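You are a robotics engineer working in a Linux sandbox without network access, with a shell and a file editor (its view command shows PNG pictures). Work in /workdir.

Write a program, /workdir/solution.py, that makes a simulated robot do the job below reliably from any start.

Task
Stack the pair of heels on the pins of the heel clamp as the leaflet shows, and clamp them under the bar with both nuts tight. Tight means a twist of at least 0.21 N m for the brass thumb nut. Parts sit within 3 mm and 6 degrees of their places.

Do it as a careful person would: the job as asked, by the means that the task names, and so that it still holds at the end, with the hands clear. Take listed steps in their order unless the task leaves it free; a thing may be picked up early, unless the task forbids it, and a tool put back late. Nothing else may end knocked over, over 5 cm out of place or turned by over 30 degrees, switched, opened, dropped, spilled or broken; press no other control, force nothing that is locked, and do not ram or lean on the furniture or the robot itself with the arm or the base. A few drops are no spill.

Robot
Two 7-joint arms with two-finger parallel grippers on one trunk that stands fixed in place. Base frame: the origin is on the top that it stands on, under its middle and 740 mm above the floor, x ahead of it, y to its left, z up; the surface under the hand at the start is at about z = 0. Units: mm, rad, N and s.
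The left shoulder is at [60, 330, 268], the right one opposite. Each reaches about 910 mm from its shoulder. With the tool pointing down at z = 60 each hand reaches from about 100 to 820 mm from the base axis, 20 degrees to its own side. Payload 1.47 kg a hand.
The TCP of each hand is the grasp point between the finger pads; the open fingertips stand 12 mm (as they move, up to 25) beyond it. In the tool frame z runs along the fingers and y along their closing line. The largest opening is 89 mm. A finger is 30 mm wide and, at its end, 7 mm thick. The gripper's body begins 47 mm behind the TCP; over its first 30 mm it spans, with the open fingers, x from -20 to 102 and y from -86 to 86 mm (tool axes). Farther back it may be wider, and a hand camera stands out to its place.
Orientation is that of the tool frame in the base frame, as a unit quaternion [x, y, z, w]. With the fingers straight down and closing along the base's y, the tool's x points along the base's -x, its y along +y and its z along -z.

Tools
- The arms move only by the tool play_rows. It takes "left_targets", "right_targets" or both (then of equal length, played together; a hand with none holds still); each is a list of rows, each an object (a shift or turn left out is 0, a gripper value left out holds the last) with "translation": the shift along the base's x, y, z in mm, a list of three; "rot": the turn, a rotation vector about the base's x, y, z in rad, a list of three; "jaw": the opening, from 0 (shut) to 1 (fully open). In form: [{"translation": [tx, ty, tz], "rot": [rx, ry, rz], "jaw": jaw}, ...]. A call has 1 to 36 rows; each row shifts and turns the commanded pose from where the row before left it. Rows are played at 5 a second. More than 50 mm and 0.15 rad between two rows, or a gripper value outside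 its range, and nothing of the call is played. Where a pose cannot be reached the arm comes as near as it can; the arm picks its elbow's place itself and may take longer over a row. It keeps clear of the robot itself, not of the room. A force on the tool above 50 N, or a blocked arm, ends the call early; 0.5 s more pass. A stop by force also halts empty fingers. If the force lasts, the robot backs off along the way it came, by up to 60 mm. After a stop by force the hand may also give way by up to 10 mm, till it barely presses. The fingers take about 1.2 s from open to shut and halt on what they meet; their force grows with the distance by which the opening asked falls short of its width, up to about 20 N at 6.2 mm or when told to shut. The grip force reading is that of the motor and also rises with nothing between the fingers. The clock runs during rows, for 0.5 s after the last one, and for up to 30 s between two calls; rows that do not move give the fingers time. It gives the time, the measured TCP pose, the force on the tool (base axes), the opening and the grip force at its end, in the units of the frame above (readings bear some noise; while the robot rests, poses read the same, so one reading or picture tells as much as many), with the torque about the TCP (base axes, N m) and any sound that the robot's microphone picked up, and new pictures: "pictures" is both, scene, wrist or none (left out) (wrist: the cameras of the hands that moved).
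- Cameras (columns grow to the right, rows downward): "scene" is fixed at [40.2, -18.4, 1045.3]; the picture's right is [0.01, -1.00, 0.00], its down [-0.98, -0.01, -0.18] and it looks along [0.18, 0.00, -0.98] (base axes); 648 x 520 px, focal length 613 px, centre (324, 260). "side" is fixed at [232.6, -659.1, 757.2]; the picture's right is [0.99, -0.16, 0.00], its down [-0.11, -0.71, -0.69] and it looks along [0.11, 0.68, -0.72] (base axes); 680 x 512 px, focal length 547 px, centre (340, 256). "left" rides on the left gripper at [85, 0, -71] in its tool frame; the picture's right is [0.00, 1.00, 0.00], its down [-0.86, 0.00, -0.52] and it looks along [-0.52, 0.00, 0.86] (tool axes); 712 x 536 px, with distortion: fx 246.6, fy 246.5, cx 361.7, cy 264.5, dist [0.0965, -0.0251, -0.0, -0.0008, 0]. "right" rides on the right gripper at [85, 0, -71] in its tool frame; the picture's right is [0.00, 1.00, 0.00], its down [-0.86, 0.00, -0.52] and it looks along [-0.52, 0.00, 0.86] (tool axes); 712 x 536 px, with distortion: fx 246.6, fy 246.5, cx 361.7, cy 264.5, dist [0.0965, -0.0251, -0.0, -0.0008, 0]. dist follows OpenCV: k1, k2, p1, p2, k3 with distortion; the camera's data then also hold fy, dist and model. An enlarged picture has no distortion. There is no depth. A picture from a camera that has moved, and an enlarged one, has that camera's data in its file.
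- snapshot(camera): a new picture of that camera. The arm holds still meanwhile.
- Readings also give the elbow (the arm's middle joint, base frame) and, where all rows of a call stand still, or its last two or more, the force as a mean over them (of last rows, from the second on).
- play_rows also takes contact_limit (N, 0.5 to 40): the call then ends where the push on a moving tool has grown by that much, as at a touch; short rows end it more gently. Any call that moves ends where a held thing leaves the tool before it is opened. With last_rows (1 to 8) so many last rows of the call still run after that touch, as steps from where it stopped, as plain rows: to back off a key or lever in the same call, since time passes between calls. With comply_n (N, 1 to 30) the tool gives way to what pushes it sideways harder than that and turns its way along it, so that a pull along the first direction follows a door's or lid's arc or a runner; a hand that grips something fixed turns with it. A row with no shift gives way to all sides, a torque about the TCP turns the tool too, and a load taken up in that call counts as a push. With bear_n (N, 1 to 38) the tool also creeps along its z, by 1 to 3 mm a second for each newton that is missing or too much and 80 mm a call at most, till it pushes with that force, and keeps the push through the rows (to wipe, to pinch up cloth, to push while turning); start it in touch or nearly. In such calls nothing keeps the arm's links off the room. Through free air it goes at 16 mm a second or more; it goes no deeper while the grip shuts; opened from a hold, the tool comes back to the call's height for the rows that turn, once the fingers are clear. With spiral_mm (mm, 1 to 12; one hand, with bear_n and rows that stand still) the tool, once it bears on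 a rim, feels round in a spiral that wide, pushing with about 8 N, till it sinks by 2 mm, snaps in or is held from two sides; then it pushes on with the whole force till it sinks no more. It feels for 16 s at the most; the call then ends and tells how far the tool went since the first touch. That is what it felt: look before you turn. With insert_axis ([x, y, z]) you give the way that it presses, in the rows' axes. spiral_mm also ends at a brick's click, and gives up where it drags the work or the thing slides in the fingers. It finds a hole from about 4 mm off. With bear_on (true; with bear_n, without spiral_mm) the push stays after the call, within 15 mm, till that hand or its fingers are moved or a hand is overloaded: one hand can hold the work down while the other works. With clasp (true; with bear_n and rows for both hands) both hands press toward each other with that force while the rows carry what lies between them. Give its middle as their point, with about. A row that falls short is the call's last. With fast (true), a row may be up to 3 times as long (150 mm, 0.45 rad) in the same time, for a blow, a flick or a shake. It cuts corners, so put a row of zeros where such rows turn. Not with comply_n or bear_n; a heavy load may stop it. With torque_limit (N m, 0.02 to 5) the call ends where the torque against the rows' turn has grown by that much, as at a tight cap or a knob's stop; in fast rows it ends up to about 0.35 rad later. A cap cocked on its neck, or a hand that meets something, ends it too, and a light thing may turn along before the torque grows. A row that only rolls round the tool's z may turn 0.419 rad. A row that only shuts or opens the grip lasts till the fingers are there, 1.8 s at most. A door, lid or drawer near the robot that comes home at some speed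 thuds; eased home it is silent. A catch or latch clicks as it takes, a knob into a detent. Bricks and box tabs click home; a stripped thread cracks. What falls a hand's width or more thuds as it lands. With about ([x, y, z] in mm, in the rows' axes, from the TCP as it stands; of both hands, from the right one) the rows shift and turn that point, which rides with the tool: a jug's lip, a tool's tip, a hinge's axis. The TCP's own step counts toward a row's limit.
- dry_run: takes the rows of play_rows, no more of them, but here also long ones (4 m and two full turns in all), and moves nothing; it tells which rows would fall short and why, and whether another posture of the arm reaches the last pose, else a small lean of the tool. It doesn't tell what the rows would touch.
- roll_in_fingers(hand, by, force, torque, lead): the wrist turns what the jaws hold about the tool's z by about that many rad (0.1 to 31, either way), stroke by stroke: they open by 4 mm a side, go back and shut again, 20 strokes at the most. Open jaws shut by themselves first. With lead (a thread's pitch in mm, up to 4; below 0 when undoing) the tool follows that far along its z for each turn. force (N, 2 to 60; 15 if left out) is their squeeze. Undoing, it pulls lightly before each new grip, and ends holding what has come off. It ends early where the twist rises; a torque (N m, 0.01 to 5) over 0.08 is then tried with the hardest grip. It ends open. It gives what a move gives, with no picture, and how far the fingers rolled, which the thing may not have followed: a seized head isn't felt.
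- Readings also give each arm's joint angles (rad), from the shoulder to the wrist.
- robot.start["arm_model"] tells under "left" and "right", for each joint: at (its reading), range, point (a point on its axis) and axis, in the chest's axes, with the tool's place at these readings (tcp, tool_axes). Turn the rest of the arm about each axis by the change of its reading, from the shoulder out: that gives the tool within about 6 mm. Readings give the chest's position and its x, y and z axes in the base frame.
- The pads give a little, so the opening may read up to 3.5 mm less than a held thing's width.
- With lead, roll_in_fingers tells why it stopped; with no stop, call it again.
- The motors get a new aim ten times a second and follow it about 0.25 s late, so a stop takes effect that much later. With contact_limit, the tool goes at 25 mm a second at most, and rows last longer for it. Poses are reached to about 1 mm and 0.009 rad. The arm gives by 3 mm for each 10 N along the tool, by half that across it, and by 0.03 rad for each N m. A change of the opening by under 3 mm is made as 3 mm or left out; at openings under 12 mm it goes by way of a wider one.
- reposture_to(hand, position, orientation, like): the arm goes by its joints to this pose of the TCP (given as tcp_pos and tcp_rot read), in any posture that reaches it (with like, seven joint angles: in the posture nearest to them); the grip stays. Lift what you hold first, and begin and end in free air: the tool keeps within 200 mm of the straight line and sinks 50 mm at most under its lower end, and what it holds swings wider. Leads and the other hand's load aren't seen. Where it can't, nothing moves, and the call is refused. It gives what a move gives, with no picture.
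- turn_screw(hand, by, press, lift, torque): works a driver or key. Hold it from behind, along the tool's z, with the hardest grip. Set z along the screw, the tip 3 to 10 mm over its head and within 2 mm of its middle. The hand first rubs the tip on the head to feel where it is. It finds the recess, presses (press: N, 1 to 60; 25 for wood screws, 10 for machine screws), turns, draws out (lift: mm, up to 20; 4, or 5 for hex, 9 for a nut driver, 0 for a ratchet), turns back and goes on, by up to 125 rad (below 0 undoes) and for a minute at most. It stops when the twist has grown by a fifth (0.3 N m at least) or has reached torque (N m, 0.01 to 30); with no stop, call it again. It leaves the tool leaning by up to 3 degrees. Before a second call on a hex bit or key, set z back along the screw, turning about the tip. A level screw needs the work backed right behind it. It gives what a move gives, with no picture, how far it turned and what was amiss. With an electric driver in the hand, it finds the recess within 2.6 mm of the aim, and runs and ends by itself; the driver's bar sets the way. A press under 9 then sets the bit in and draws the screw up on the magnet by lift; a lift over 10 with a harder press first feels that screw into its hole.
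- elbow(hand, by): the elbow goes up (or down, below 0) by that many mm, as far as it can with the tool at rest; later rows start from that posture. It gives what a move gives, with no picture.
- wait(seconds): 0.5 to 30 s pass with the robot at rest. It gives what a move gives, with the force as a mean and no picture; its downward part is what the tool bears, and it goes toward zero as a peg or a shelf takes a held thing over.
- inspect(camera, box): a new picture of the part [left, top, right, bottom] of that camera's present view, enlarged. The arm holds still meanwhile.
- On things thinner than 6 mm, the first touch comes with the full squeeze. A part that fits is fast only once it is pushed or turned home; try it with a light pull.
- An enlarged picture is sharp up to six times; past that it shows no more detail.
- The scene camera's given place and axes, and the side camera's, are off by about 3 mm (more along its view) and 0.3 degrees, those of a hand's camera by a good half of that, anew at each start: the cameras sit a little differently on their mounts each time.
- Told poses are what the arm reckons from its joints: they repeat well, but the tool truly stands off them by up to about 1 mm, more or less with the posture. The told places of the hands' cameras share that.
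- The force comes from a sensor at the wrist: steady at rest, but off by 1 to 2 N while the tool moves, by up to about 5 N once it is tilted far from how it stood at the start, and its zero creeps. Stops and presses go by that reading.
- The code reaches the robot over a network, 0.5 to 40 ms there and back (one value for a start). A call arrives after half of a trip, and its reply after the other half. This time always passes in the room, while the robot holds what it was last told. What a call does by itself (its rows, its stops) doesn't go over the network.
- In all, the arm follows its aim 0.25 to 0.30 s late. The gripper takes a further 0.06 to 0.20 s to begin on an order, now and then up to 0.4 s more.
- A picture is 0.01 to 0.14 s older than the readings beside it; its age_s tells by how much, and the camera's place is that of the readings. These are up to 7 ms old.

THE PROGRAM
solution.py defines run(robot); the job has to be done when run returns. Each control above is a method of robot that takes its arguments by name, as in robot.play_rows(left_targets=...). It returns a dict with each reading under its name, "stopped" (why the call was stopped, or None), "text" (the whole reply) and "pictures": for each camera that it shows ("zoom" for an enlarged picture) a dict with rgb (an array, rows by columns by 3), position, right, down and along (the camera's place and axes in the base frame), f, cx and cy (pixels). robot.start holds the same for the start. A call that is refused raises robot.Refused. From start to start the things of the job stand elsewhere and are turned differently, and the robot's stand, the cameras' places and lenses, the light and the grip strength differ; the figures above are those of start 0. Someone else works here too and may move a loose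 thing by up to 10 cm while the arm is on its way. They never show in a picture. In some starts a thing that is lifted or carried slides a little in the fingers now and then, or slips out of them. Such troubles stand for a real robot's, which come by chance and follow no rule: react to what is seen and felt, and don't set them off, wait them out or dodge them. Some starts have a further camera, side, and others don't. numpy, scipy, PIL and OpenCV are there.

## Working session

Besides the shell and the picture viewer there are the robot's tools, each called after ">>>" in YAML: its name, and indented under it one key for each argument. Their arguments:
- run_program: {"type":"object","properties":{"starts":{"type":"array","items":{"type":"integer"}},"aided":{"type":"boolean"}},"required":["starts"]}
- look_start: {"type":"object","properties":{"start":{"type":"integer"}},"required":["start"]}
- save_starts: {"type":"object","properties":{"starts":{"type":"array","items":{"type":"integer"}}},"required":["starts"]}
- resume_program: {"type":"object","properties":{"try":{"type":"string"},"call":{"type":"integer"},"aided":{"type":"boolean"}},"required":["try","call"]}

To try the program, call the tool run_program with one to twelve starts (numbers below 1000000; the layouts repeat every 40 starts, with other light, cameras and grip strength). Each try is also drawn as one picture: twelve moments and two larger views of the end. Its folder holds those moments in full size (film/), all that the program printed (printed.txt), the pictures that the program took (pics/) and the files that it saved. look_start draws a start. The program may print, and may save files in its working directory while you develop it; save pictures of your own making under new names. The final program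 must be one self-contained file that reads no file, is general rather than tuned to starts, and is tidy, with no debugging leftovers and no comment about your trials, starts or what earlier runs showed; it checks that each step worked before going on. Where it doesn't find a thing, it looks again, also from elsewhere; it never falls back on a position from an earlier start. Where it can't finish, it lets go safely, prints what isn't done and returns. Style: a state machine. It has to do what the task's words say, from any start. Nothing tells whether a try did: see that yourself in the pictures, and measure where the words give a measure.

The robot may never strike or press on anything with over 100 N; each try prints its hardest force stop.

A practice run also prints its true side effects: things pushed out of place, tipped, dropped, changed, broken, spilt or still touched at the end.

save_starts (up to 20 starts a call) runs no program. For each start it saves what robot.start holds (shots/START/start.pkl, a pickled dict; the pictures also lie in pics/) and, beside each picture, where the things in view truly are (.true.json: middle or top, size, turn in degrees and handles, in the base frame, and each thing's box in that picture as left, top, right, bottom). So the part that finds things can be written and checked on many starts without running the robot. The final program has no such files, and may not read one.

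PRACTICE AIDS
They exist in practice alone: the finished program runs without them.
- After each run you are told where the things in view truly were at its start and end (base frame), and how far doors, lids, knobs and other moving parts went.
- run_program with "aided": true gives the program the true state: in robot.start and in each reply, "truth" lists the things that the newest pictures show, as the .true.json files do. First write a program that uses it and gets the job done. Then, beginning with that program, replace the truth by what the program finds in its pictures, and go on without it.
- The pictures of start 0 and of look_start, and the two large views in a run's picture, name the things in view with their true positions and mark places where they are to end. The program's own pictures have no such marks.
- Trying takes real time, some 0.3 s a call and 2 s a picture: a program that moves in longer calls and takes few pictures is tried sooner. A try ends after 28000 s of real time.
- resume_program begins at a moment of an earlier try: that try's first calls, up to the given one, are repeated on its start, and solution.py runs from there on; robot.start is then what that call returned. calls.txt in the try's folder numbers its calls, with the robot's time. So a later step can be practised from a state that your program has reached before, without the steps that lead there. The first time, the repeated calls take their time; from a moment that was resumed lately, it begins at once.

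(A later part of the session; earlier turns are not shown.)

```bash
cd /workdir; cat src/j_job.py
```

```text
# --------------------------------------------------------------------------- the job

NEAR = 5.0              # from this far over the pins or studs a held part is lined up
MOST_SETBACKS = 10      # on the way to one seat
SNUG, TIGHT, AMPLY_TIGHT = 0.12, 0.21, 0.33     # twists on a nut, in N m
GIVE = 0.07             # in mm for each newton with which a nut pulls the hand sideways

# Where a part does not go on at once, it is tried again a little to each side.
PECKS = [np.zeros(3)] + [rotation(UP * 0.8 * np.pi * k)[:, 0] for k in range(5)]


class Impasse(Exception):
    """The job cannot be finished."""


def entry_height(kind):
    """The height over the clamp's foot at which a part meets the pins or studs."""
    return STUD_TOP if kind in (BAR, NUT) else PIN_TOP


class Job:
    """The state machine.  Each state is a method that gives the next state, or raises a Setback."""

    def __init__(self, robot):
        self.arms = Arms(robot)
        self.bench = Bench(self.arms)
        self.part = None        # the sighting of the part in work
        self.plan = None        # how it is taken up
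        self.grip = None        # how it is held; None while the hands are empty
        self.placing = None     # where it is bound for
        self.seat = None        # that place in the clamp's frame
        self.aside = False      # whether it is only to be moved to a handier place
        self.sought = None      # a missing kind of thing, and where to look first
        self.turned = 0.0       # how far the nut in work has been turned
        self.idle_twist = 0.0   # what the wrist reads with the fingers open about that nut
        self.relief = None      # how far the hand has given way to that nut's sideways pull
        self.setbacks = 0

    @property
    def hand(self):
        return self.plan.hand

    def run(self):
        state = self.prepare
        while state is not None:
            try:
                state = state()
            except Setback as setback:
                print(f"Setback: {setback}.")
                self.setbacks += 1
                state = self.recover if self.setbacks <= MOST_SETBACKS else self.give_up
            except Impasse as impasse:
                print(f"Impasse: {impasse}.")
                state = self.give_up

    # ----- finding things

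    def prepare(self):
        """Find the leaflet, so as to keep clear of it, and how the hands' cameras sit."""
        arms = self.arms
        leaflet = find_leaflet([arms.viewed(*shot) for shot in arms.robot.start["pictures"].items()])
        for hand in HANDS:
            arms.calibrate(hand)
        if leaflet is None:     # keep off all the far side of the bench, and look again with the arms out of the way
            arms.room.solids = [leaflet_solid(390.0, 0.0, 900.0)]
            with suppress(Setback):
                for hand in HANDS:
                    arms.park(hand)
            far_side = box_points((300, -800, 0), (700, 700, LEAFLET_HEIGHT))
            leaflet = find_leaflet([arms.look(camera, far_side) for camera in arms.lenses])
        if leaflet is not None:
            arms.room.solids = [leaflet_solid(*leaflet)]
            self.bench.middle = leaflet[1]
        return self.survey

    def survey(self):
        for outlook in self.bench.survey():
            self.bench.scan(*outlook)
        return self.choose

    def lose(self, thing, place):
        """Forget where a thing was, and have it searched for about a place."""
        if thing in self.bench.things:
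            self.bench.things.remove(thing)
        self.sought = thing.kind, place[:2]

    def search(self):
        (kind, place), self.sought = self.sought, None
        missing = self.bench.missing(kind)
        for count, outlook in enumerate(self.bench.outlooks(place)):
            self.bench.scan(*outlook, (kind,), (0.0, 22.0, 45.0) if count and kind is not CLAMP else (0.0,))
            if self.bench.missing(kind) < missing:
                return self.choose if self.grip is None else self.carry
        raise Impasse(f"a {kind.name} cannot be found")

    # ----- taking up a part

    def seat_goals(self):
        kind, seats = self.bench.next_step()
        turns = {BAR: np.pi * np.arange(2), NUT: np.pi / 6 * np.arange(12)}.get(kind, [0.0])
        return [(0.0, self.bench.clamp.frame @ seat @ flat_pose(0, 0, 0, yaw)) for seat in seats for yaw in turns]

    def choose(self):
        """Decide which part goes on next, and how."""
        bench = self.bench
        kind = bench.next_step()[0]
        if kind is None:
            return self.finish
        for needed in (CLAMP, kind):
            if not bench.sighted(needed) or (needed is NUT and bench.missing(NUT)):     # it might sit on a stud
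                self.sought = needed, None
                return self.search
        parts = bench.sighted(kind)[::-1]
        for self.part in parts:
            self.seat = bench.seat_of(self.part)
            if self.seat is not None:
                return self.engage if kind is NUT else self.note_mounted
        if self.setbacks > MOST_SETBACKS:
            raise Impasse(f"no {kind.name} comes to lie as it has to")
        for self.aside, self.part in itertools.product((False, True), parts):
            self.plan = self.plan_aside() if self.aside else self.plan_mounting()
            if self.plan is not None:
                return self.examine
        self.lose(self.part, self.part.middle)
        raise Setback(f"no hand can take up a {kind.name} as it seems to lie")

    def note_mounted(self):
        self.bench.mount(self.part, self.seat)
        self.setbacks, self.turned = 0, 0.0
        return self.choose

    def plan_mounting(self):
        part, solids, goals = self.part, self.bench.solids(self.part), self.seat_goals()
        if is_overturned(part.frame):
            return plan_transfer(self.arms, part, overturned_grips(part.kind), meeting_goals, solids)
        if tilt_of(part.frame) < MOST_TILT:
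            return plan_transfer(self.arms, part, upright_grips(part.kind), lambda *_: goals, solids)
        return None

    def plan_aside(self):
        part, solids, spots = self.part, self.bench.solids(self.part), self.bench.free_spots(self.part)
        if is_overturned(part.frame):
            return None
        fallen = part.kind is NUT and tilt_of(part.frame) > MOST_TILT
        grips = righting_grips(part.frame) if fallen else upright_grips(part.kind, steep=True)
        return plan_transfer(self.arms, part, grips, lambda _, grip: resting_goals(part, grip, spots), solids)

    def examine(self):
        """Come up to the part, and see on the way that it still lies as planned."""
        arms, part, plan = self.arms, self.part, self.plan
        planned = part.frame
        part.tried_grips.append((plan.hand, plan.grip))
        arms.go(plan.hand, plan.run.first)
        arms.grip(plan.hand, plan.opening)
        for closely in (False, True):
            if closely:
                arms.move(plan.hand, approach(plan.grip.tool(part.frame))[-1])
            if not self.bench.measure(plan.hand, part):
                self.lose(part, part.middle)
                raise Setback(f"the {part.kind.name} is not where it was")
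            self.bench.forget_boards_about(part)
            if not is_near(part.frame, planned, 6.0, 0.1):
                part.tried_grips.clear()
                raise Setback(f"the {part.kind.name} does not lie as it seemed to")
        return self.grasp

    def holds(self):
        return self.grip.suits(self.arms.opening(self.hand))

    def closes_on(self, plan):
        """Bring open fingers gently about the part and shut them.  Gives whether they have it; else they open."""
        arms, hand, tool = self.arms, plan.hand, plan.grip.tool(self.part.frame)
        arms.move(hand, tool @ pose((4 - READY) * UP))
        if arms.feel(hand, tool, 5.0, 3.0) > 2.5:
            return False
        arms.grip(hand, 0.0)
        if plan.grip.suits(arms.opening(hand)):
            return True
        arms.grip(hand, plan.opening)
        return False

    def grasp(self):
        arms, part, hand, grip = self.arms, self.part, self.hand, self.plan.grip
        tool = grip.tool(part.frame)
        leaving = departure(part.kind, grip, tool)
        if not arms.reaches(hand, [tool] + leaving):
            raise Setback(f"the {hand} hand does not reach the {part.kind.name}")
        if not self.closes_on(self.plan):
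            raise Setback(f"the fingers did not get hold of the {part.kind.name}")
        self.grip = grip
        self.bench.things.remove(part)
        arms.loads[hand] = part.kind, grip.held
        for target in leaving:
            arms.move(hand, target, 12.0)
        return self.carry

    # ----- carrying and mounting it

    def carry(self):
        """Take the part over an open seat or to the other hand; where that cannot be, over a free spot."""
        arms, bench, part, hand = self.arms, self.bench, self.part, self.hand
        if not self.holds():
            raise Setback(f"the {part.kind.name} has slipped out of the fingers")
        for self.aside in (self.aside, True):
            if self.aside:
                goals, sequel = resting_goals(part, self.grip, bench.free_spots(part)), self.set_down
            elif self.grip.from_below:
                goals, sequel = meeting_goals(hand, self.grip), self.hand_over
            else:
                goals, sequel = self.seat_goals(), self.align
            self.placing = plan_placing(arms, hand, part.kind, self.grip, goals, bench.solids(), arms.joints(hand))
            if self.placing is not None and arms.has_route(hand, self.placing.run.first):
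                arms.go(hand, self.placing.run.first)
                return sequel
        raise Impasse(f"there is no place for the {part.kind.name}")

    def see_load(self):
        """Find how the part sits in the fingers.  Gives whether the picture bears that out."""
        arms, kind, grip = self.arms, self.part.kind, self.grip
        if not self.holds():
            raise Setback(f"the {kind.name} has slipped out of the fingers")
        tool = arms.tool(self.hand)
        view = arms.look(self.hand, surroundings(kind, tool @ grip.held, 10))
        pivot = pose(UP * (tip_depth(grip.width) - 3))
        guesses = [tool @ pivot @ pose((x, 0, 0), rotation((0, turn, 0))) @ inverse(pivot) @ grip.held
                   for turn in (0, 0.25, -0.25) for x in (0, 7, -7)]
        model = kind.squeezed(grip.held[1, :3], 1 - arms.opening(self.hand) / grip.width) if kind is TIP else kind
        found = best_fit(model, guesses, view, (5, 0.7, 4, 0.05, 0.15, 0.05), (), tool[:3, :3], 0.8)
        if found.support > kind.proof:
            self.grip = Grip(inverse(tool) @ found.frame, grip.width, grip.cost)
            arms.loads[self.hand] = kind, self.grip.held
        self.part.frame = tool @ self.grip.held
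        return found.support > kind.proof

    def hand_over(self):
        """Turn a part the right way up: the other hand takes it by its upper side."""
        arms, part, giver, taker = self.arms, self.part, self.hand, OTHER[self.hand]
        self.aside = True
        self.see_load()
        plan = plan_taking(arms, taker, part)
        if plan is None:
            raise Setback(f"the {taker} hand cannot take the {part.kind.name} over")
        arms.travel(taker, plan.run.first)
        arms.grip(taker, plan.opening)
        if not self.closes_on(plan):
            arms.withdraw(taker)
            raise Setback(f"the {taker} hand did not get hold of the {part.kind.name}")
        arms.grip(giver, self.plan.opening)
        self.plan, self.grip, self.aside = plan, plan.grip, False
        arms.loads = {taker: (part.kind, plan.grip.held)}
        arms.withdraw(giver)
        return self.carry

    def let_go(self, opening):
        """Open the fingers, and leave the part as a loose one where it is now."""
        arms, part = self.arms, self.part
        part.frame = arms.tool(self.hand) @ self.grip.held
        arms.grip(self.hand, opening)
        self.grip, arms.loads = None, {}
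        part.tried_grips.clear()
        self.bench.things.append(part)
        arms.rise(self.hand)

    def set_down(self):
        arms, hand, planned = self.arms, self.hand, self.grip
        self.see_load()
        if not is_near(self.grip.held, planned.held, 3.0, 0.1):
            return self.carry
        tool = planned.tool(self.placing.goal)
        arms.feel(hand, shifted(tool, UP * 20), 6.0, 5.0)
        if arms.feel(hand, shifted(tool, -UP), 4.0) > 7:
            raise Setback(f"something is in the way of the {self.part.kind.name}")
        self.let_go(self.placing.opening)
        self.part.frame = levelled(self.part.frame, self.part.middle, planned.from_below)
        self.setbacks += 1
        return self.check

    def seated_tool(self, height=0.0):
        """The tool's pose with the part over its seat."""
        seat = turned_like(self.part.kind, self.bench.clamp.frame @ self.seat, self.placing.goal)
        return self.grip.tool(shifted(seat, UP * height))

    def see_clamp(self):
        """Find the clamp exactly; where the load hides it, from either side."""
        arms, bench, hand = self.arms, self.bench, self.hand
        if bench.locate_clamp(hand):
            return
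        start = arms.aims[hand]
        sides = [shifted(start, bench.clamp.frame[:3, 1] * way) for way in (50, -50)]
        for side in sorted(sides, key=lambda side: -side[0, 3]):
            if arms.can_move(hand, side):
                arms.move(hand, side)
                found = bench.locate_clamp(hand)
                arms.move(hand, start)
                if found:
                    return
        self.lose(bench.clamp, bench.clamp.middle)
        raise Setback("the clamp is not where it was")

    def align(self):
        """Line the part up just over the pins or studs, by pictures of both."""
        arms, bench, kind, hand = self.arms, self.bench, self.part.kind, self.hand
        self.seat = min(bench.next_step()[1], key=lambda seat: apart(bench.clamp.frame @ seat, self.placing.goal)[0])
        for attempt in range(5):
            if not self.see_load():
                self.aside = True
                raise Setback(f"the {kind.name} cannot be made out in the fingers")
            if attempt == 0:
                self.see_clamp()
            else:
                bench.locate_clamp(hand)
            target, end = self.seated_tool(entry_height(kind) - self.seat[2, 3] + NEAR), self.seated_tool()
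            if not hand_is_clear(end, (self.grip.width,), bench.solids()) or not arms.reaches(hand, [target, end]):
                self.aside = True
                raise Setback(f"the {kind.name} cannot be put on as it is held")
            if is_near(arms.tool(hand), target, 2.0, 0.02):
                return self.insert
            if not is_near(at_height_of(arms.tool(hand), target), target, 5.0, 0.05):
                arms.move(hand, carrying_pose(kind, self.grip, end), 15.0)
            arms.move(hand, target, 15.0)
        raise Setback(f"the {kind.name} does not line up")

    def insert(self):
        """Lower the part till it is on its seat, or till it withstands a light pull, as a nut does on its thread."""
        arms, kind, hand = self.arms, self.part.kind, self.hand
        entry = entry_height(kind) - self.seat[2, 3]
        depth, push, pull, step = (entry - 3.5, 4.0, 4.0, 1.0) if kind is NUT else (-1.5, 9.0, 12.0, 1.5)
        for offset in PECKS:
            above, held = shifted(self.seated_tool(entry + 3.5), offset), self.grip.held
            arms.move(hand, above)
            arms.feel(hand, shifted(self.seated_tool(depth), offset), push, step)
            if kind is NUT:
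                self.start_thread()
            above = at_height_of(arms.aims[hand], above)
            if (arms.tool(hand) - self.seated_tool())[2, 3] < 1.8 or arms.feel(hand, above, pull, step) > 2.2:
                self.let_go(self.placing.opening)
                return self.check
            self.see_load()
            if not is_near(self.grip.held, held, 2.0, 0.05):
                raise Setback(f"the {kind.name} has shifted in the fingers")
        raise Setback(f"the {kind.name} did not go down to its seat")

    def start_thread(self):
        """Give a nut that has been set on its stud a little turn, so that the thread takes."""
        poses = helix(self.arms.aims[self.hand], self.grip, 0.3, 0.08)
        if self.arms.can_move(self.hand, poses[-1]):
            self.arms.play(self.hand, poses, torque_limit=SNUG)

    def check(self):
        """See where the part has come to lie."""
        if not self.bench.measure(self.hand, self.part):
            self.lose(self.part, self.part.middle)
            raise Setback(f"the {self.part.kind.name} is not where it was let go")
        return self.choose

    # ----- screwing down a nut

    def see_nut(self):
        """Find the nut on its stud.  Gives its height over its seat."""
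        bench, nut = self.bench, self.part
        view = self.arms.look(self.hand, surroundings(NUT, nut.frame, 15))
        guesses = [flat_pose(*nut.frame[:3, 3], yaw) for yaw in np.arange(3) * np.pi / 18]
        found = best_fit(NUT, guesses, view, (2, 2, 2, 0.03, 0.03, 0.2), bench.screens(nut, bench.clamp))
        if found.support < NUT.proof:
            self.lose(nut, nut.middle)
            if not bench.locate_clamp(self.hand):
                self.lose(bench.clamp, bench.clamp.middle)
            raise Setback("the nut is not to be seen on its stud")
        nut.frame = found.frame
        return (found.frame - bench.clamp.frame @ self.seat)[2, 3]

    def engage(self):
        """Bring open fingers about a nut that sits on its stud."""
        arms, nut = self.arms, self.part
        strokes = [plan_stroke(arms, hand, self.bench.clamp.frame @ self.seat) for hand in HANDS]
        if not any(strokes):
            raise Impasse("no hand can turn the nut")
        self.plan = stroke = min(filter(None, strokes), key=lambda one: one.cost + 0.5 * arms.is_parked(one.hand))
        self.relief = np.zeros(3)
        arms.go(stroke.hand, stroke.posture)
        arms.grip(stroke.hand, NUT_GRIP_WIDTH + RELEASE)
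        self.see_nut()
        start = stroke.tool(nut.frame)
        if not arms.reaches(stroke.hand, [start, *helix(start, stroke.grip, stroke.angle, 0.3)]):
            arms.room.refused[stroke.hand].append(stroke.posture)
            raise Setback(f"the {stroke.hand} hand does not reach all round the nut")
        arms.move(stroke.hand, stroke.tool(nut.frame, NUT_HEIGHT + 3))
        self.see_nut()
        if arms.feel(stroke.hand, stroke.tool(nut.frame)) > 2.5:
            raise Setback("something is in the fingers' way at the nut")
        return self.run_down

    def turn(self, angle, step, **limits):
        """Turn the hand clockwise about the nut.  Gives why it stopped early, or None."""
        return self.arms.play(self.hand, helix(self.arms.aims[self.hand], self.plan.grip, angle, step), **limits)

    def stroke_done(self):
        """How far the hand has turned since the stroke's beginning."""
        return wrap(self.plan.yaw - yaw_of(self.arms.aims[self.hand] @ self.plan.grip.held) - 2.5) + 2.5

    def run_down(self):
        """Make one stroke, which ends early where the nut meets the bar."""
        arms, hand, stroke, nut = self.arms, self.hand, self.plan, self.part
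        height = self.see_nut()
        if self.turned > 2 * np.pi * (THREAD_TOP - self.seat[2, 3] + 5) / PITCH:
            raise Impasse("the nut turns without coming tight")
        arms.move(hand, shifted(stroke.tool(nut.frame), self.relief))
        idle_force, self.idle_twist = arms.force(hand), arms.twist(hand)
        arms.grip(hand, 0.0)
        first_force = arms.force(hand)
        if abs(arms.opening(hand) - NUT_GRIP_WIDTH) > 4:
            raise Setback("the fingers missed the nut")
        height -= PITCH * stroke.angle / (2 * np.pi)
        stopped = self.turn(stroke.angle, 0.14 if height > 1.5 else 0.08, torque_limit=SNUG)
        pull = (first_force + arms.force(hand)) / 2 - idle_force
        self.relief = np.clip(self.relief + GIVE * pull * (1, 1, 0), -2.5, 2.5)
        if stopped and height > 2.5:
            raise Setback(f"the nut does not turn freely ({stopped})")
        return self.tighten if stopped else self.turn_back

    def turn_back(self):
        arms, hand, angle = self.arms, self.hand, self.stroke_done()
        self.turned += angle
        self.part.frame = shifted(self.part.frame, -UP * PITCH * angle / (2 * np.pi))
        arms.grip(hand, NUT_GRIP_WIDTH + RELEASE)
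        if self.turn(-angle, 0.14):
            raise Setback("the hand could not turn back about the nut")
        arms.settle(hand)
        return self.run_down

    def tighten(self):
        """Turn on in small steps till the twist is ample, or till the nut forces the fingers apart."""
        arms, hand = self.arms, self.hand
        twists, width = [0.0, 0.0], arms.opening(hand)
        while self.stroke_done() < self.plan.angle:
            if self.turn(0.035, 0.02):
                raise Setback("the hand was stopped while tightening")
            twists.append(arms.twist(hand) - self.idle_twist)
            twist, slipping = np.convolve(twists, np.ones(3) / 3, "valid").max(), arms.opening(hand) > width + 1
            if twist > (TIGHT + 0.04 if slipping else AMPLY_TIGHT):
                print(f"A nut is tight, with a twist of {twist:.2f} N m.")
                arms.grip(hand, NUT_GRIP_WIDTH + RELEASE)
                arms.rise(hand)
                return self.note_mounted
            if slipping:
                raise Setback(f"the fingers slipped round the nut at {twist:.2f} N m")
        return self.turn_back

    # ----- when things go wrong, and the end

    def recover(self):
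        """Get the hands clear of the work, and go on from what they hold."""
        arms = self.arms
        if isinstance(self.plan, Stroke):
            arms.grip(self.hand, NUT_GRIP_WIDTH + RELEASE)
        if self.grip is not None and not self.holds():
            self.grip, arms.loads = None, {}
            self.lose(self.part, arms.tool(self.hand)[:3, 3])
            arms.rise(self.hand)
            arms.grip(self.hand, FULL_OPENING)
        for hand in HANDS:
            arms.rise(hand)
        if self.sought is not None:
            return self.search
        return self.choose if self.grip is None else self.carry

    def give_up(self):
        """Put down what is held: on a free spot or, failing that, on what lies under the hand."""
        arms = self.arms
        with suppress(Setback, Impasse):
            self.recover()
            if self.grip is not None:
                self.aside = True
                self.carry()
        if self.grip is not None:
            with suppress(Setback):
                lowest = apply(arms.tool(self.hand), arms.load_points(self.hand))[:, 2].min()
                arms.feel(self.hand, shifted(arms.aims[self.hand], -UP * lowest), 4.0)
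            with suppress(Setback):
                self.let_go(self.grip.width + RELEASE)
        return self.finish

    def finish(self):
        """Take both hands away from the work, and tell what is left undone."""
        for hand in sorted(HANDS, key=self.arms.is_parked):
            with suppress(Setback):
                self.arms.park(hand)
        undone = [f"{len(seats) - self.bench.count_mounted(kind)} x {kind.name}"
                  for kind, seats in STEPS if self.bench.count_mounted(kind) < len(seats)]
        print(f"Not done: {', '.join(undone)}." if undone else "The heels are stacked and clamped.")
```

```bash
cd /workdir; cat src/f_arms.py src/i_bench.py
```

```text
# --------------------------------------------------------------------------- the robot

class Setback(Exception):
    """A step did not go as it should have."""


# Upper arm upright, forearm raised, and the shoulder's bulge turned to the back.
PARKED = np.array([1.2, 0.0, -1.25, 1.3, 0.0, 2.35, 0.0])


def pointing_down(position, heading=0.0, lean=0.0):
    """A tool pose with the camera toward a heading, leaning about the fingers' closing line."""
    return pose(position, rotation(UP * heading) @ np.diag([1.0, -1.0, -1.0]) @ rotation((0, lean, 0)))


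class Arms:
    """The robot's controls and cameras in terms of poses."""

    def __init__(self, robot):
        self.robot = robot
        self.readings = dict(robot.start)
        self.room = Room()
        self.room.take_in(np.vstack(arm_capsules("left", self.joints("left"))), 60.0)
        self.loads = {}         # by hand: the kind of part that it holds, and that part's pose in the tool frame
        self.aims = {hand: self.tool(hand) for hand in HANDS}
        self.lenses = {camera: View(picture, inverse(self.mount(camera)) @ camera_pose(picture))
                       for camera, picture in robot.start["pictures"].items()}      # each in the frame of its mount

    def call(self, control, **arguments):
        try:
            reply = getattr(self.robot, control)(**arguments)
        except self.robot.Refused as refusal:
            raise Setback(f"{control} was refused: {refusal}") from refusal
        self.readings.update(reply)
        return reply

    def tool(self, hand):
        return pose(self.readings[hand + "_tcp_pos"], Rotation.from_quat(self.readings[hand + "_tcp_rot"]).as_matrix())

    def mount(self, camera):
        return self.tool(camera) if camera in HANDS else np.eye(4)

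    def joints(self, hand):
        return np.array(self.readings[hand + "_joint angles"], float)

    def opening(self, hand):
        return float(self.readings[hand + "_opening"])

    def force(self, hand):
        return np.array(self.readings[hand + "_wrist_force"], float)

    def twist(self, hand):
        """The torque about the upright axis; above 0 where something resists a clockwise turn."""
        return float(self.readings[hand + "_torque"][2])

    def targets(self, hand, poses, opening=None):
        """The rows that take a tool through poses, as the argument of a call."""
        rows = [{"translation": (two - one)[:3, 3].tolist(), "rot": rotation_vector(two @ inverse(one)).tolist()}
                for one, two in zip([self.aims[hand]] + poses, poses)]
        if opening is not None:
            rows = [dict(row, jaw=float(np.clip(opening / FULL_OPENING, 0, 1))) for row in rows]
        return {hand + "_targets": rows}

    def reaches(self, hand, poses):
        """Whether the robot itself finds that it can run straight through poses."""
        return "short" not in self.call("dry_run", **self.targets(hand, poses))["text"]

    def play(self, hand, poses, opening=None, **limits):
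        """Run the tool through poses, one a row.  Gives why it stopped early, or None."""
        for first in range(0, len(poses), 36):
            batch = poses[first:first + 36]
            stopped = self.call("play_rows", **self.targets(hand, batch, opening), **limits)["stopped"]
            strayed = not is_near(self.tool(hand), batch[-1], 5.0, 0.06)
            self.aims[hand] = self.tool(hand) if stopped or strayed else batch[-1]
            if stopped or strayed:
                return stopped or "out of reach"
        return None

    def move(self, hand, target, step=25.0):
        """Go straight through free air."""
        stopped = self.play(hand, between(self.aims[hand], target, step, 0.12))
        if stopped:
            raise Setback(f"the {hand} hand did not get where it should ({stopped})")

    def feel(self, hand, target, limit=5.0, step=2.5):
        """Go straight and slowly till a touch.  Gives how far from the target the hand has ended."""
        self.play(hand, between(self.aims[hand], target, step, 0.03), contact_limit=limit)
        return apart(self.tool(hand), target)[0]

    def grip(self, hand, opening):
        self.play(hand, [self.aims[hand]], opening)

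    def settle(self, hand):
        """Reckon from where a free hand is, if that is not where it was sent."""
        if not is_near(self.tool(hand), self.aims[hand], 1.5, 0.03):
            self.aims[hand] = self.tool(hand)

    def load_points(self, hand):
        return self.loads[hand][0].points(self.loads[hand][1]) if hand in self.loads else np.zeros((0, 3))

    def load_solids(self):
        return [solid for hand, (kind, held) in self.loads.items()
                for solid in kind.shape.placed_solids(self.tool(hand) @ held)]

    def planner(self, hand, load=None):
        """A planner for a hand and its load, with the other arm as it stands once it is parked."""
        other = self.joints(OTHER[hand]) if self.is_parked(OTHER[hand]) else PARKED
        return Planner(hand, self.room, other, self.load_points(hand) if load is None else load)

    def can_move(self, hand, target):
        """Whether the arm can take the tool straight to a pose, clear of the robot and the room."""
        planner, joints = self.planner(hand), self.joints(hand)[None]
        for step in between(self.aims[hand], target):
            joints, reached = follow(hand, joints, step)
            if not (reached & in_range(joints) & (planner.clearance(joints) >= LEAST_GAP))[0]:
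                return False
        return self.reaches(hand, [target])

    def has_route(self, hand, posture):
        return self.planner(hand).route(self.joints(hand), posture) is not None

    def is_parked(self, hand):
        """With the upper arm upright, the robot shares out the turn between joints 1 and 3 as it likes."""
        return is_near(self.tool(hand), tool_pose(hand, PARKED), 20.0, 0.1)

    def rise(self, hand):
        """Lift the hand and its load straight up to the height at which they may travel."""
        points = np.vstack([finger_points(self.opening(hand)), self.load_points(hand)])
        lacking = TRAVEL_HEIGHT + 10 - apply(self.tool(hand), points)[:, 2].min()
        if lacking > 5:
            self.move(hand, shifted(self.aims[hand], UP * lacking), 12.0)

    def withdraw(self, hand):
        """Draw a hand back along its fingers."""
        self.move(hand, self.aims[hand] @ pose(-100 * UP), 12.0)

    def travel(self, hand, goal):
        """Take an arm to a posture by a clear route."""
        self.rise(hand)
        planner = Planner(hand, self.room, self.joints(OTHER[hand]), self.load_points(hand))
        route = planner.route(self.joints(hand), goal)
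        if route is None:
            raise Setback(f"there is no clear way for the {hand} arm")
        for posture in route:
            for leg in planner.legs(self.joints(hand), posture):
                self.swing(hand, leg)

    def swing(self, hand, goal, halvings=3):
        """Go straight in joint space; a way that the robot refuses is tried in halves."""
        tool = tool_pose(hand, goal)
        try:
            reply = self.call("reposture_to", hand=hand, position=tool[:3, 3].tolist(), like=goal.tolist(),
                              orientation=Rotation.from_matrix(tool[:3, :3]).as_quat().tolist())
        except Setback:
            if not halvings:
                self.room.refused[hand].append(goal)
                raise
            self.swing(hand, (self.joints(hand) + goal) / 2, halvings - 1)
            self.swing(hand, goal, halvings - 1)
            return
        self.aims[hand] = self.tool(hand)
        if reply["stopped"] or apart(self.tool(hand), tool)[0] > 8:
            raise Setback(f"the {hand} arm was stopped on its way ({reply['stopped']})")

    def park(self, hand):
        if not self.is_parked(hand):
            self.travel(hand, PARKED)

    def go(self, hand, posture):
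        """Send one arm to work, with the other out of its way."""
        self.park(OTHER[hand])
        self.travel(hand, posture)

    def viewed(self, camera, picture):
        """A picture just taken, with the robot and the room as what may hide things in it."""
        a, b, radii = [TRUNK_A[:-1]], [TRUNK_B[:-1]], [TRUNK_R[:-1]]
        for hand in HANDS:
            kept = CAPSULE_LINK < (5 if hand == camera else 8)
            for column, values in zip((a, b, radii), (*arm_capsules(hand, self.joints(hand)), CAPSULE_R)):
                column.append(values[kept])
        mount, solids = self.mount(camera), list(self.room.solids)
        if camera in HANDS:
            solids += [solid.placed(mount) for solid in finger_solids(self.opening(camera))]
        capsules = [np.concatenate(column) for column in (a, b, radii)]
        return View(picture, mount @ self.lenses[camera].frame, solids, capsules)

    def look(self, camera, points):
        """An enlarged picture of some points."""
        lens = self.lenses[camera]
        places = np.clip(lens.project(apply(inverse(self.mount(camera)), points)), 0, lens.size)
        low, high = places.min(0), places.max(0)
        size = lens.size * np.clip(((high - low + 10) / lens.size).max(), 1 / 6, 1)
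        corner = np.clip((low + high - size) / 2, 0, lens.size - size)
        box = [int(value) for value in (*corner, *(corner + size))]
        return self.viewed(camera, self.call("inspect", camera=camera, box=box)["pictures"]["zoom"])

    def calibrate(self, hand):
        """Find how a hand's camera sits on its mount, from where it sees the open fingertips."""
        if self.opening(hand) < FULL_OPENING - 1:
            self.grip(hand, FULL_OPENING)
        tool = self.tool(hand)
        view = self.look(hand, apply(tool, FINGERTIPS.edges[:, 0] * 1.15))
        view.solids = []
        found = fit(FINGERTIPS, tool, view, (2.5, 2.5, 2.5, 0.002, 0.002, 0.003), 5.0)
        if found.support > 0.7:
            self.lenses[hand].frame[:3, 3] -= apply(inverse(tool), found.frame[:3, 3])


# --------------------------------------------------------------------------- the bench

STATIONS = tuple(flat_pose(side * STATION_X, 0, PLATE_TOP) for side in (1, -1))

# The leaflet's steps in their order: what goes on, and its seats in the clamp's frame.
STEPS = (*((kind, [shifted(station, UP * LAYER * layer) for station in STATIONS])
           for layer, kind in enumerate(HEELS)),
         (BAR, [flat_pose(0, 0, POST_TOP)]),
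         (NUT, [flat_pose(side * STUD_X, 0, POST_TOP + BAR_HEIGHT) for side in (1, -1)]))


def surroundings(kind, frame, margin):
    """The corners of a box about a thing, for a picture to take in."""
    margins = margin * np.array([1, 1, 0.3])
    return apply(frame, box_points(kind.low - margins, kind.high + margins))


def turned_like(kind, frame, model):
    """Of the poses in which a thing looks the same, the one that is turned most like a model."""
    period = {BAR: np.pi, NUT: np.pi / 6}.get(kind, 2 * np.pi)
    turn = yaw_of(inverse(frame) @ model)
    return frame @ flat_pose(0, 0, 0, turn - wrap(turn, period))


def best_fit(kind, guesses, view, spread, solids, axes=np.eye(3), enough=0.9):
    """The best of the fits from some guesses, the likeliest first; one that is good enough ends the search."""
    best = close = fit(kind.shape, guesses[0], view, spread, 1.5, solids, axes)
    for guess in guesses:
        found = fit(kind.shape, guess, view, spread, 5.0, solids, axes)
        found = fit(kind.shape, found.frame, view, spread, 2.0, solids, axes)
        if found.support > max(best.support, close.support + 0.05) or is_near(found.frame, best.frame, 0.5, 0.01):
            best = found
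        if best.support > enough:
            break
    return best


def measured(thing, view, solids):
    """A fit of a thing that lies about where it was sighted, level or propped up on something."""
    kind, frame, middle = thing.kind, thing.frame, thing.middle
    if kind not in PARTS:
        return best_fit(kind, [frame], view, (8, 8, 1.5, 0.004, 0.004, 0.05), solids)
    spread = (6, 6, 6, 0.15, 0.15, 0.15)
    if kind is NUT:
        guesses = [guess for model, count in ((NUT, 3), (FALLEN_NUT, 16))
                   for _, guess in search(view, model, middle, 14, 0.9, middle[2] - 14, count)[:count]]
        frame = best_fit(kind, [frame] + guesses, view, spread, solids).frame
        guesses = [frame @ flat_pose(0, 0, 0, way * np.pi / 18) for way in (1, -1)]
        guesses.append(overturned(frame, WHEEL_MIDDLE[2]))
    else:
        level = levelled(frame, middle, is_overturned(frame))
        tilts = np.outer((0.1, -0.1), frame[:3, 1]) if kind is BAR else np.c_[circle(0.22, count=6), np.zeros(6)]
        guesses = [level] + [turned(level, tilt, middle) for tilt in tilts]
    found = best_fit(kind, [frame] + guesses, view, spread, solids)
    if kind is TIP and shows_pin_holes(view, found.frame) != is_overturned(found.frame):
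        found.frame = overturned(found.frame, kind.middle[2])
    return found


class Bench:
    """What is known to lie on the bench and to sit on the clamp."""

    def __init__(self, arms):
        self.arms = arms
        self.things = []
        self.mounted = []       # (kind, seat) of each part on the clamp
        self.middle = 0.0       # the y of the work place, in front of the leaflet

    def sighted(self, *kinds):
        return [thing for thing in self.things if thing.kind in kinds]

    @property
    def clamp(self):
        return self.sighted(CLAMP)[0]

    def count_mounted(self, kind):
        return sum(mounted is kind for mounted, _ in self.mounted)

    def missing(self, kind):
        return kind.count - len(self.sighted(kind)) - self.count_mounted(kind)

    def next_step(self):
        """The first kind of part that still has open seats, and those seats."""
        for kind, seats in STEPS:
            seats = [seat for seat in seats if not any(seat is taken for _, taken in self.mounted)]
            if seats:
                return kind, seats
        return None, []

    def seat_of(self, part):
        """The open seat that a part sits on (a nut: anywhere on the thread above it), or None."""
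        for seat in self.next_step()[1]:
            offset = inverse(self.clamp.frame @ seat) @ turned_like(part.kind, part.frame, self.clamp.frame)
            if part.kind is NUT:
                offset = flat_pose(0, 0, -np.clip(offset[2, 3], 0, THREAD_TOP - seat[2, 3])) @ offset
                offset = offset @ flat_pose(0, 0, 0, -yaw_of(offset))
            if is_near(offset, np.eye(4), 2.2, 0.07):
                return seat
        return None

    def mount(self, part, seat):
        self.things.remove(part)
        self.mounted.append((part.kind, seat))

    def assembly(self):
        """The clamp's shape with what is mounted on it."""
        shape = Shape().add(CLAMP.shape, np.eye(4), 1.0)
        for kind, seat in self.mounted:
            shape.add(kind.shape, seat, 0.0 if kind is NUT else 0.4)
        return shape

    def solids(self, *left_out):
        solids = []
        for thing in self.things:
            if thing not in left_out:
                solids += self.assembly().placed_solids(thing.frame) if thing.kind is CLAMP else thing.solids()
        return solids

    def screens(self, *left_out):
        """The solids that may hide something."""
        return self.solids(*left_out, *self.sighted(*BOARDS)) + self.arms.load_solids()

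    def model(self, kind):
        """A kind of thing as it looks by now."""
        return replace(CLAMP, shape=self.assembly()) if kind is CLAMP else kind

    def is_new(self, one):
        """Whether a sighting is not just a known thing seen again, or seen as something else."""
        if one.kind not in PARTS:
            return all(norm(one.middle - two.middle) > 100 for two in self.sighted(CLAMP, *BOARDS))
        solids = [solid for part in self.sighted(*PARTS) for solid in part.solids()]
        for clamp, (kind, seat) in itertools.product(self.sighted(CLAMP), self.mounted):
            solids += kind.shape.placed_solids(clamp.frame @ seat)
        return (all(solid.gap(one.middle) > 0 for solid in solids)
                and all(norm(one.middle - two.middle) > 20 for two in self.sighted(one.kind)))

    def is_mark(self, one):
        """Whether a sighting is one of the heel marks on the clamp's plate, taken for a lift."""
        marks = [clamp.frame @ station for clamp in self.sighted(CLAMP) for station in STATIONS]
        return (one.kind is WIDE and any(is_near(one.frame, mark, 30.0, 0.15) for mark in marks)
                and self.seat_of(one) is None)

    def measure(self, camera, thing):
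        """Bring a thing's pose up to date from a close picture.  Gives whether the picture bears it out."""
        view = self.arms.look(camera, surroundings(thing.kind, thing.frame, 15))
        screens = self.screens(thing)
        found = measured(replace(thing, kind=self.model(thing.kind)), view, screens)
        if found.support * (found.seen if thing.kind in BOARDS else 1.0) < thing.kind.proof or found.seen < 0.4:
            return False
        if thing.kind in HEELS and tint_share(view, thing.kind, found.frame, screens) < 0.4:
            return False
        thing.frame, thing.score = turned_like(thing.kind, found.frame, thing.frame), found.support
        return True

    def forget_boards_about(self, part):
        """There is no board where a close picture shows a part on the bare bench."""
        foot = part.middle - UP * (part.kind.middle[2] - LAYER / 2)
        for board in self.sighted(*BOARDS):
            if board.solids()[0].gap(foot) < -2:
                self.things.remove(board)

    def raise_onto_support(self, thing, eye):
        """A far picture tells the distance poorly: a thing that seems sunk into what it lies on is nearer."""
        corners = thing.kind.shape.corners(thing.frame)
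        floors = np.zeros(len(corners))
        for board in self.sighted(*BOARDS):
            floors[(np.abs(apply(inverse(board.frame), corners)) < board.kind.high - 4)[:, :2].all(1)] = LAYER
        ray = eye - thing.middle
        thing.frame = shifted(thing.frame, ray / ray[2] * max((floors - corners[:, 2]).max(), 0.0))

    def scan(self, camera, low, high, kinds=(CLAMP, *BOARDS, *PARTS), heights=(0.0,)):
        """Look over a part of the bench for missing things, and then closely at each that seems to be there."""
        view = self.arms.look(camera, box_points((*low, 0), (*high, 0)))
        for kind in filter(self.missing, kinds):
            least = 0.55 if kind in BOARDS else 0.42
            for one in sightings_in(view, self.model(kind), low, high, self.screens(), heights)[:kind.count + 2]:
                one.kind = kind
                if self.missing(kind) and one.score > least and self.is_new(one):
                    if self.measure(camera, one) and self.is_new(one):
                        self.things.append(one)
                        self.raise_onto_support(one, view.eye)
                    self.things = [thing for thing in self.things if not self.is_mark(thing)]
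        self.arms.room.take_in(np.array([thing.middle for thing in self.things] + [np.zeros(3)]), 200.0)

    def overlook(self, place, height, headings):
        """Bring a hand's camera over a place, from the first heading that allows it.  Gives that hand, or None."""
        arms = self.arms
        hands = list(arms.loads) or HANDS
        for back, heading in itertools.product((0, 70, 140), headings):
            tool = pointing_down((*place + back * np.array([np.cos(heading), np.sin(heading)]), height), heading)
            runs = {hand: arms.planner(hand).run([tool], arms.joints(hand)) for hand in hands}
            costs = {hand: run.cost + 0.5 * arms.is_parked(hand) for hand, run in runs.items()
                     if run and arms.has_route(hand, run.first)}
            if costs:
                hand = min(costs, key=costs.get)
                arms.go(hand, runs[hand].first)
                return hand
        return None

    def survey(self, offsets=(-290, 0, 290), x=320.0, headings=(0.0, 0.6, -0.6)):
        """Bring a camera over one stretch of the bench after another; yields the camera and the stretch."""
        for y in self.middle + np.array(offsets):
            hand = self.overlook(np.array([x, y]), 300.0, headings)
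            if hand is not None:
                yield hand, (x - 270, y - 200), (x + 180, y + 200)

    def outlooks(self, place):
        """Like survey: first about a place, if one is given, and then over all the bench from other sides."""
        if place is not None:
            for turn in (0.0, 1.3, -1.3):
                hand = self.overlook(place, 230.0, turn + np.array([0.0, 0.5, -0.5]))
                if hand is not None:
                    yield hand, place - 150, place + 150
        yield from self.survey((150, -150, -450, 400), 260.0)
        for hand in HANDS:
            if hand not in self.arms.loads:
                self.arms.park(hand)
        fixed_cameras = sorted(set(self.arms.lenses) - set(HANDS))
        for camera, y, x in itertools.product(fixed_cameras, (-300, 0, 300, -600), (350, 50)):
            yield camera, (x - 150, self.middle + y - 150), (x + 150, self.middle + y + 150)
        yield from self.survey((-290, 0, 290), 300.0, (1.2, -1.2, 0.6, -0.6))

    def locate_clamp(self, camera):
        """Bring the clamp's pose up to date from a close picture.  Gives whether the picture bears it out."""
        view = self.arms.look(camera, surroundings(CLAMP, self.clamp.frame, 5))
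        found = fit(self.assembly(), self.clamp.frame, view, (3, 3, 1.5, 0.003, 0.003, 0.02), 3.0,
                    self.screens(self.clamp))
        unmoved = is_near(found.frame, self.clamp.frame, 2.0, 0.01)
        if found.support < CLAMP.proof or found.seen < (0.2 if unmoved else 0.4):
            return False
        self.clamp.frame = found.frame
        return True

    def free_spots(self, part):
        """Costs, places and turns at which a part has room about it, on the bench or on a board."""
        spots = np.array([(x, self.middle + y, LAYER / 2) for x in range(180, 400, 20) for y in range(-320, 321, 20)])
        from_robot = np.min([norm(spots[:, :2] - (60, y)) for y in (-330, 0, 330)], 0)
        outline = (part.kind.points(levelled(part.frame, part.middle)) - part.middle) * (1, 1, 0)
        solids, chosen = self.solids(part, *self.sighted(*BOARDS)) + self.arms.room.solids, []
        for turn in (0, 0.8, -0.8, 1.6, -1.6, np.pi):
            points = spots[:, None] + outline @ rotation(UP * turn).T
            room = np.min([solid.gap(points + UP * height).min(1) for solid in solids for height in (0, 8)], 0)
            places = spots * (1, 1, 0)
            for board in self.sighted(*BOARDS):
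                gaps = (np.abs(apply(inverse(board.frame), points)) - board.kind.high)[..., :2].max(2)
                on_board = gaps.max(1) < 0
                room = np.minimum(room, np.where(on_board, 99, gaps.min(1)))
                places[on_board, 2] = LAYER
            costs = (norm(spots - part.middle) / 400 + abs(turn) / 4 + np.maximum(240 - from_robot, 0) / 30
                     + np.maximum(40 - room, 0) / 20 + 2 * (room < 18) + 99 * (room < 12))
            for _ in range(5):
                best = costs.argmin()
                if costs[best] < 99:
                    chosen.append((costs[best], places[best], turn))
                costs = costs + 99 * (norm(spots - spots[best]) < 70)
        return chosen
```

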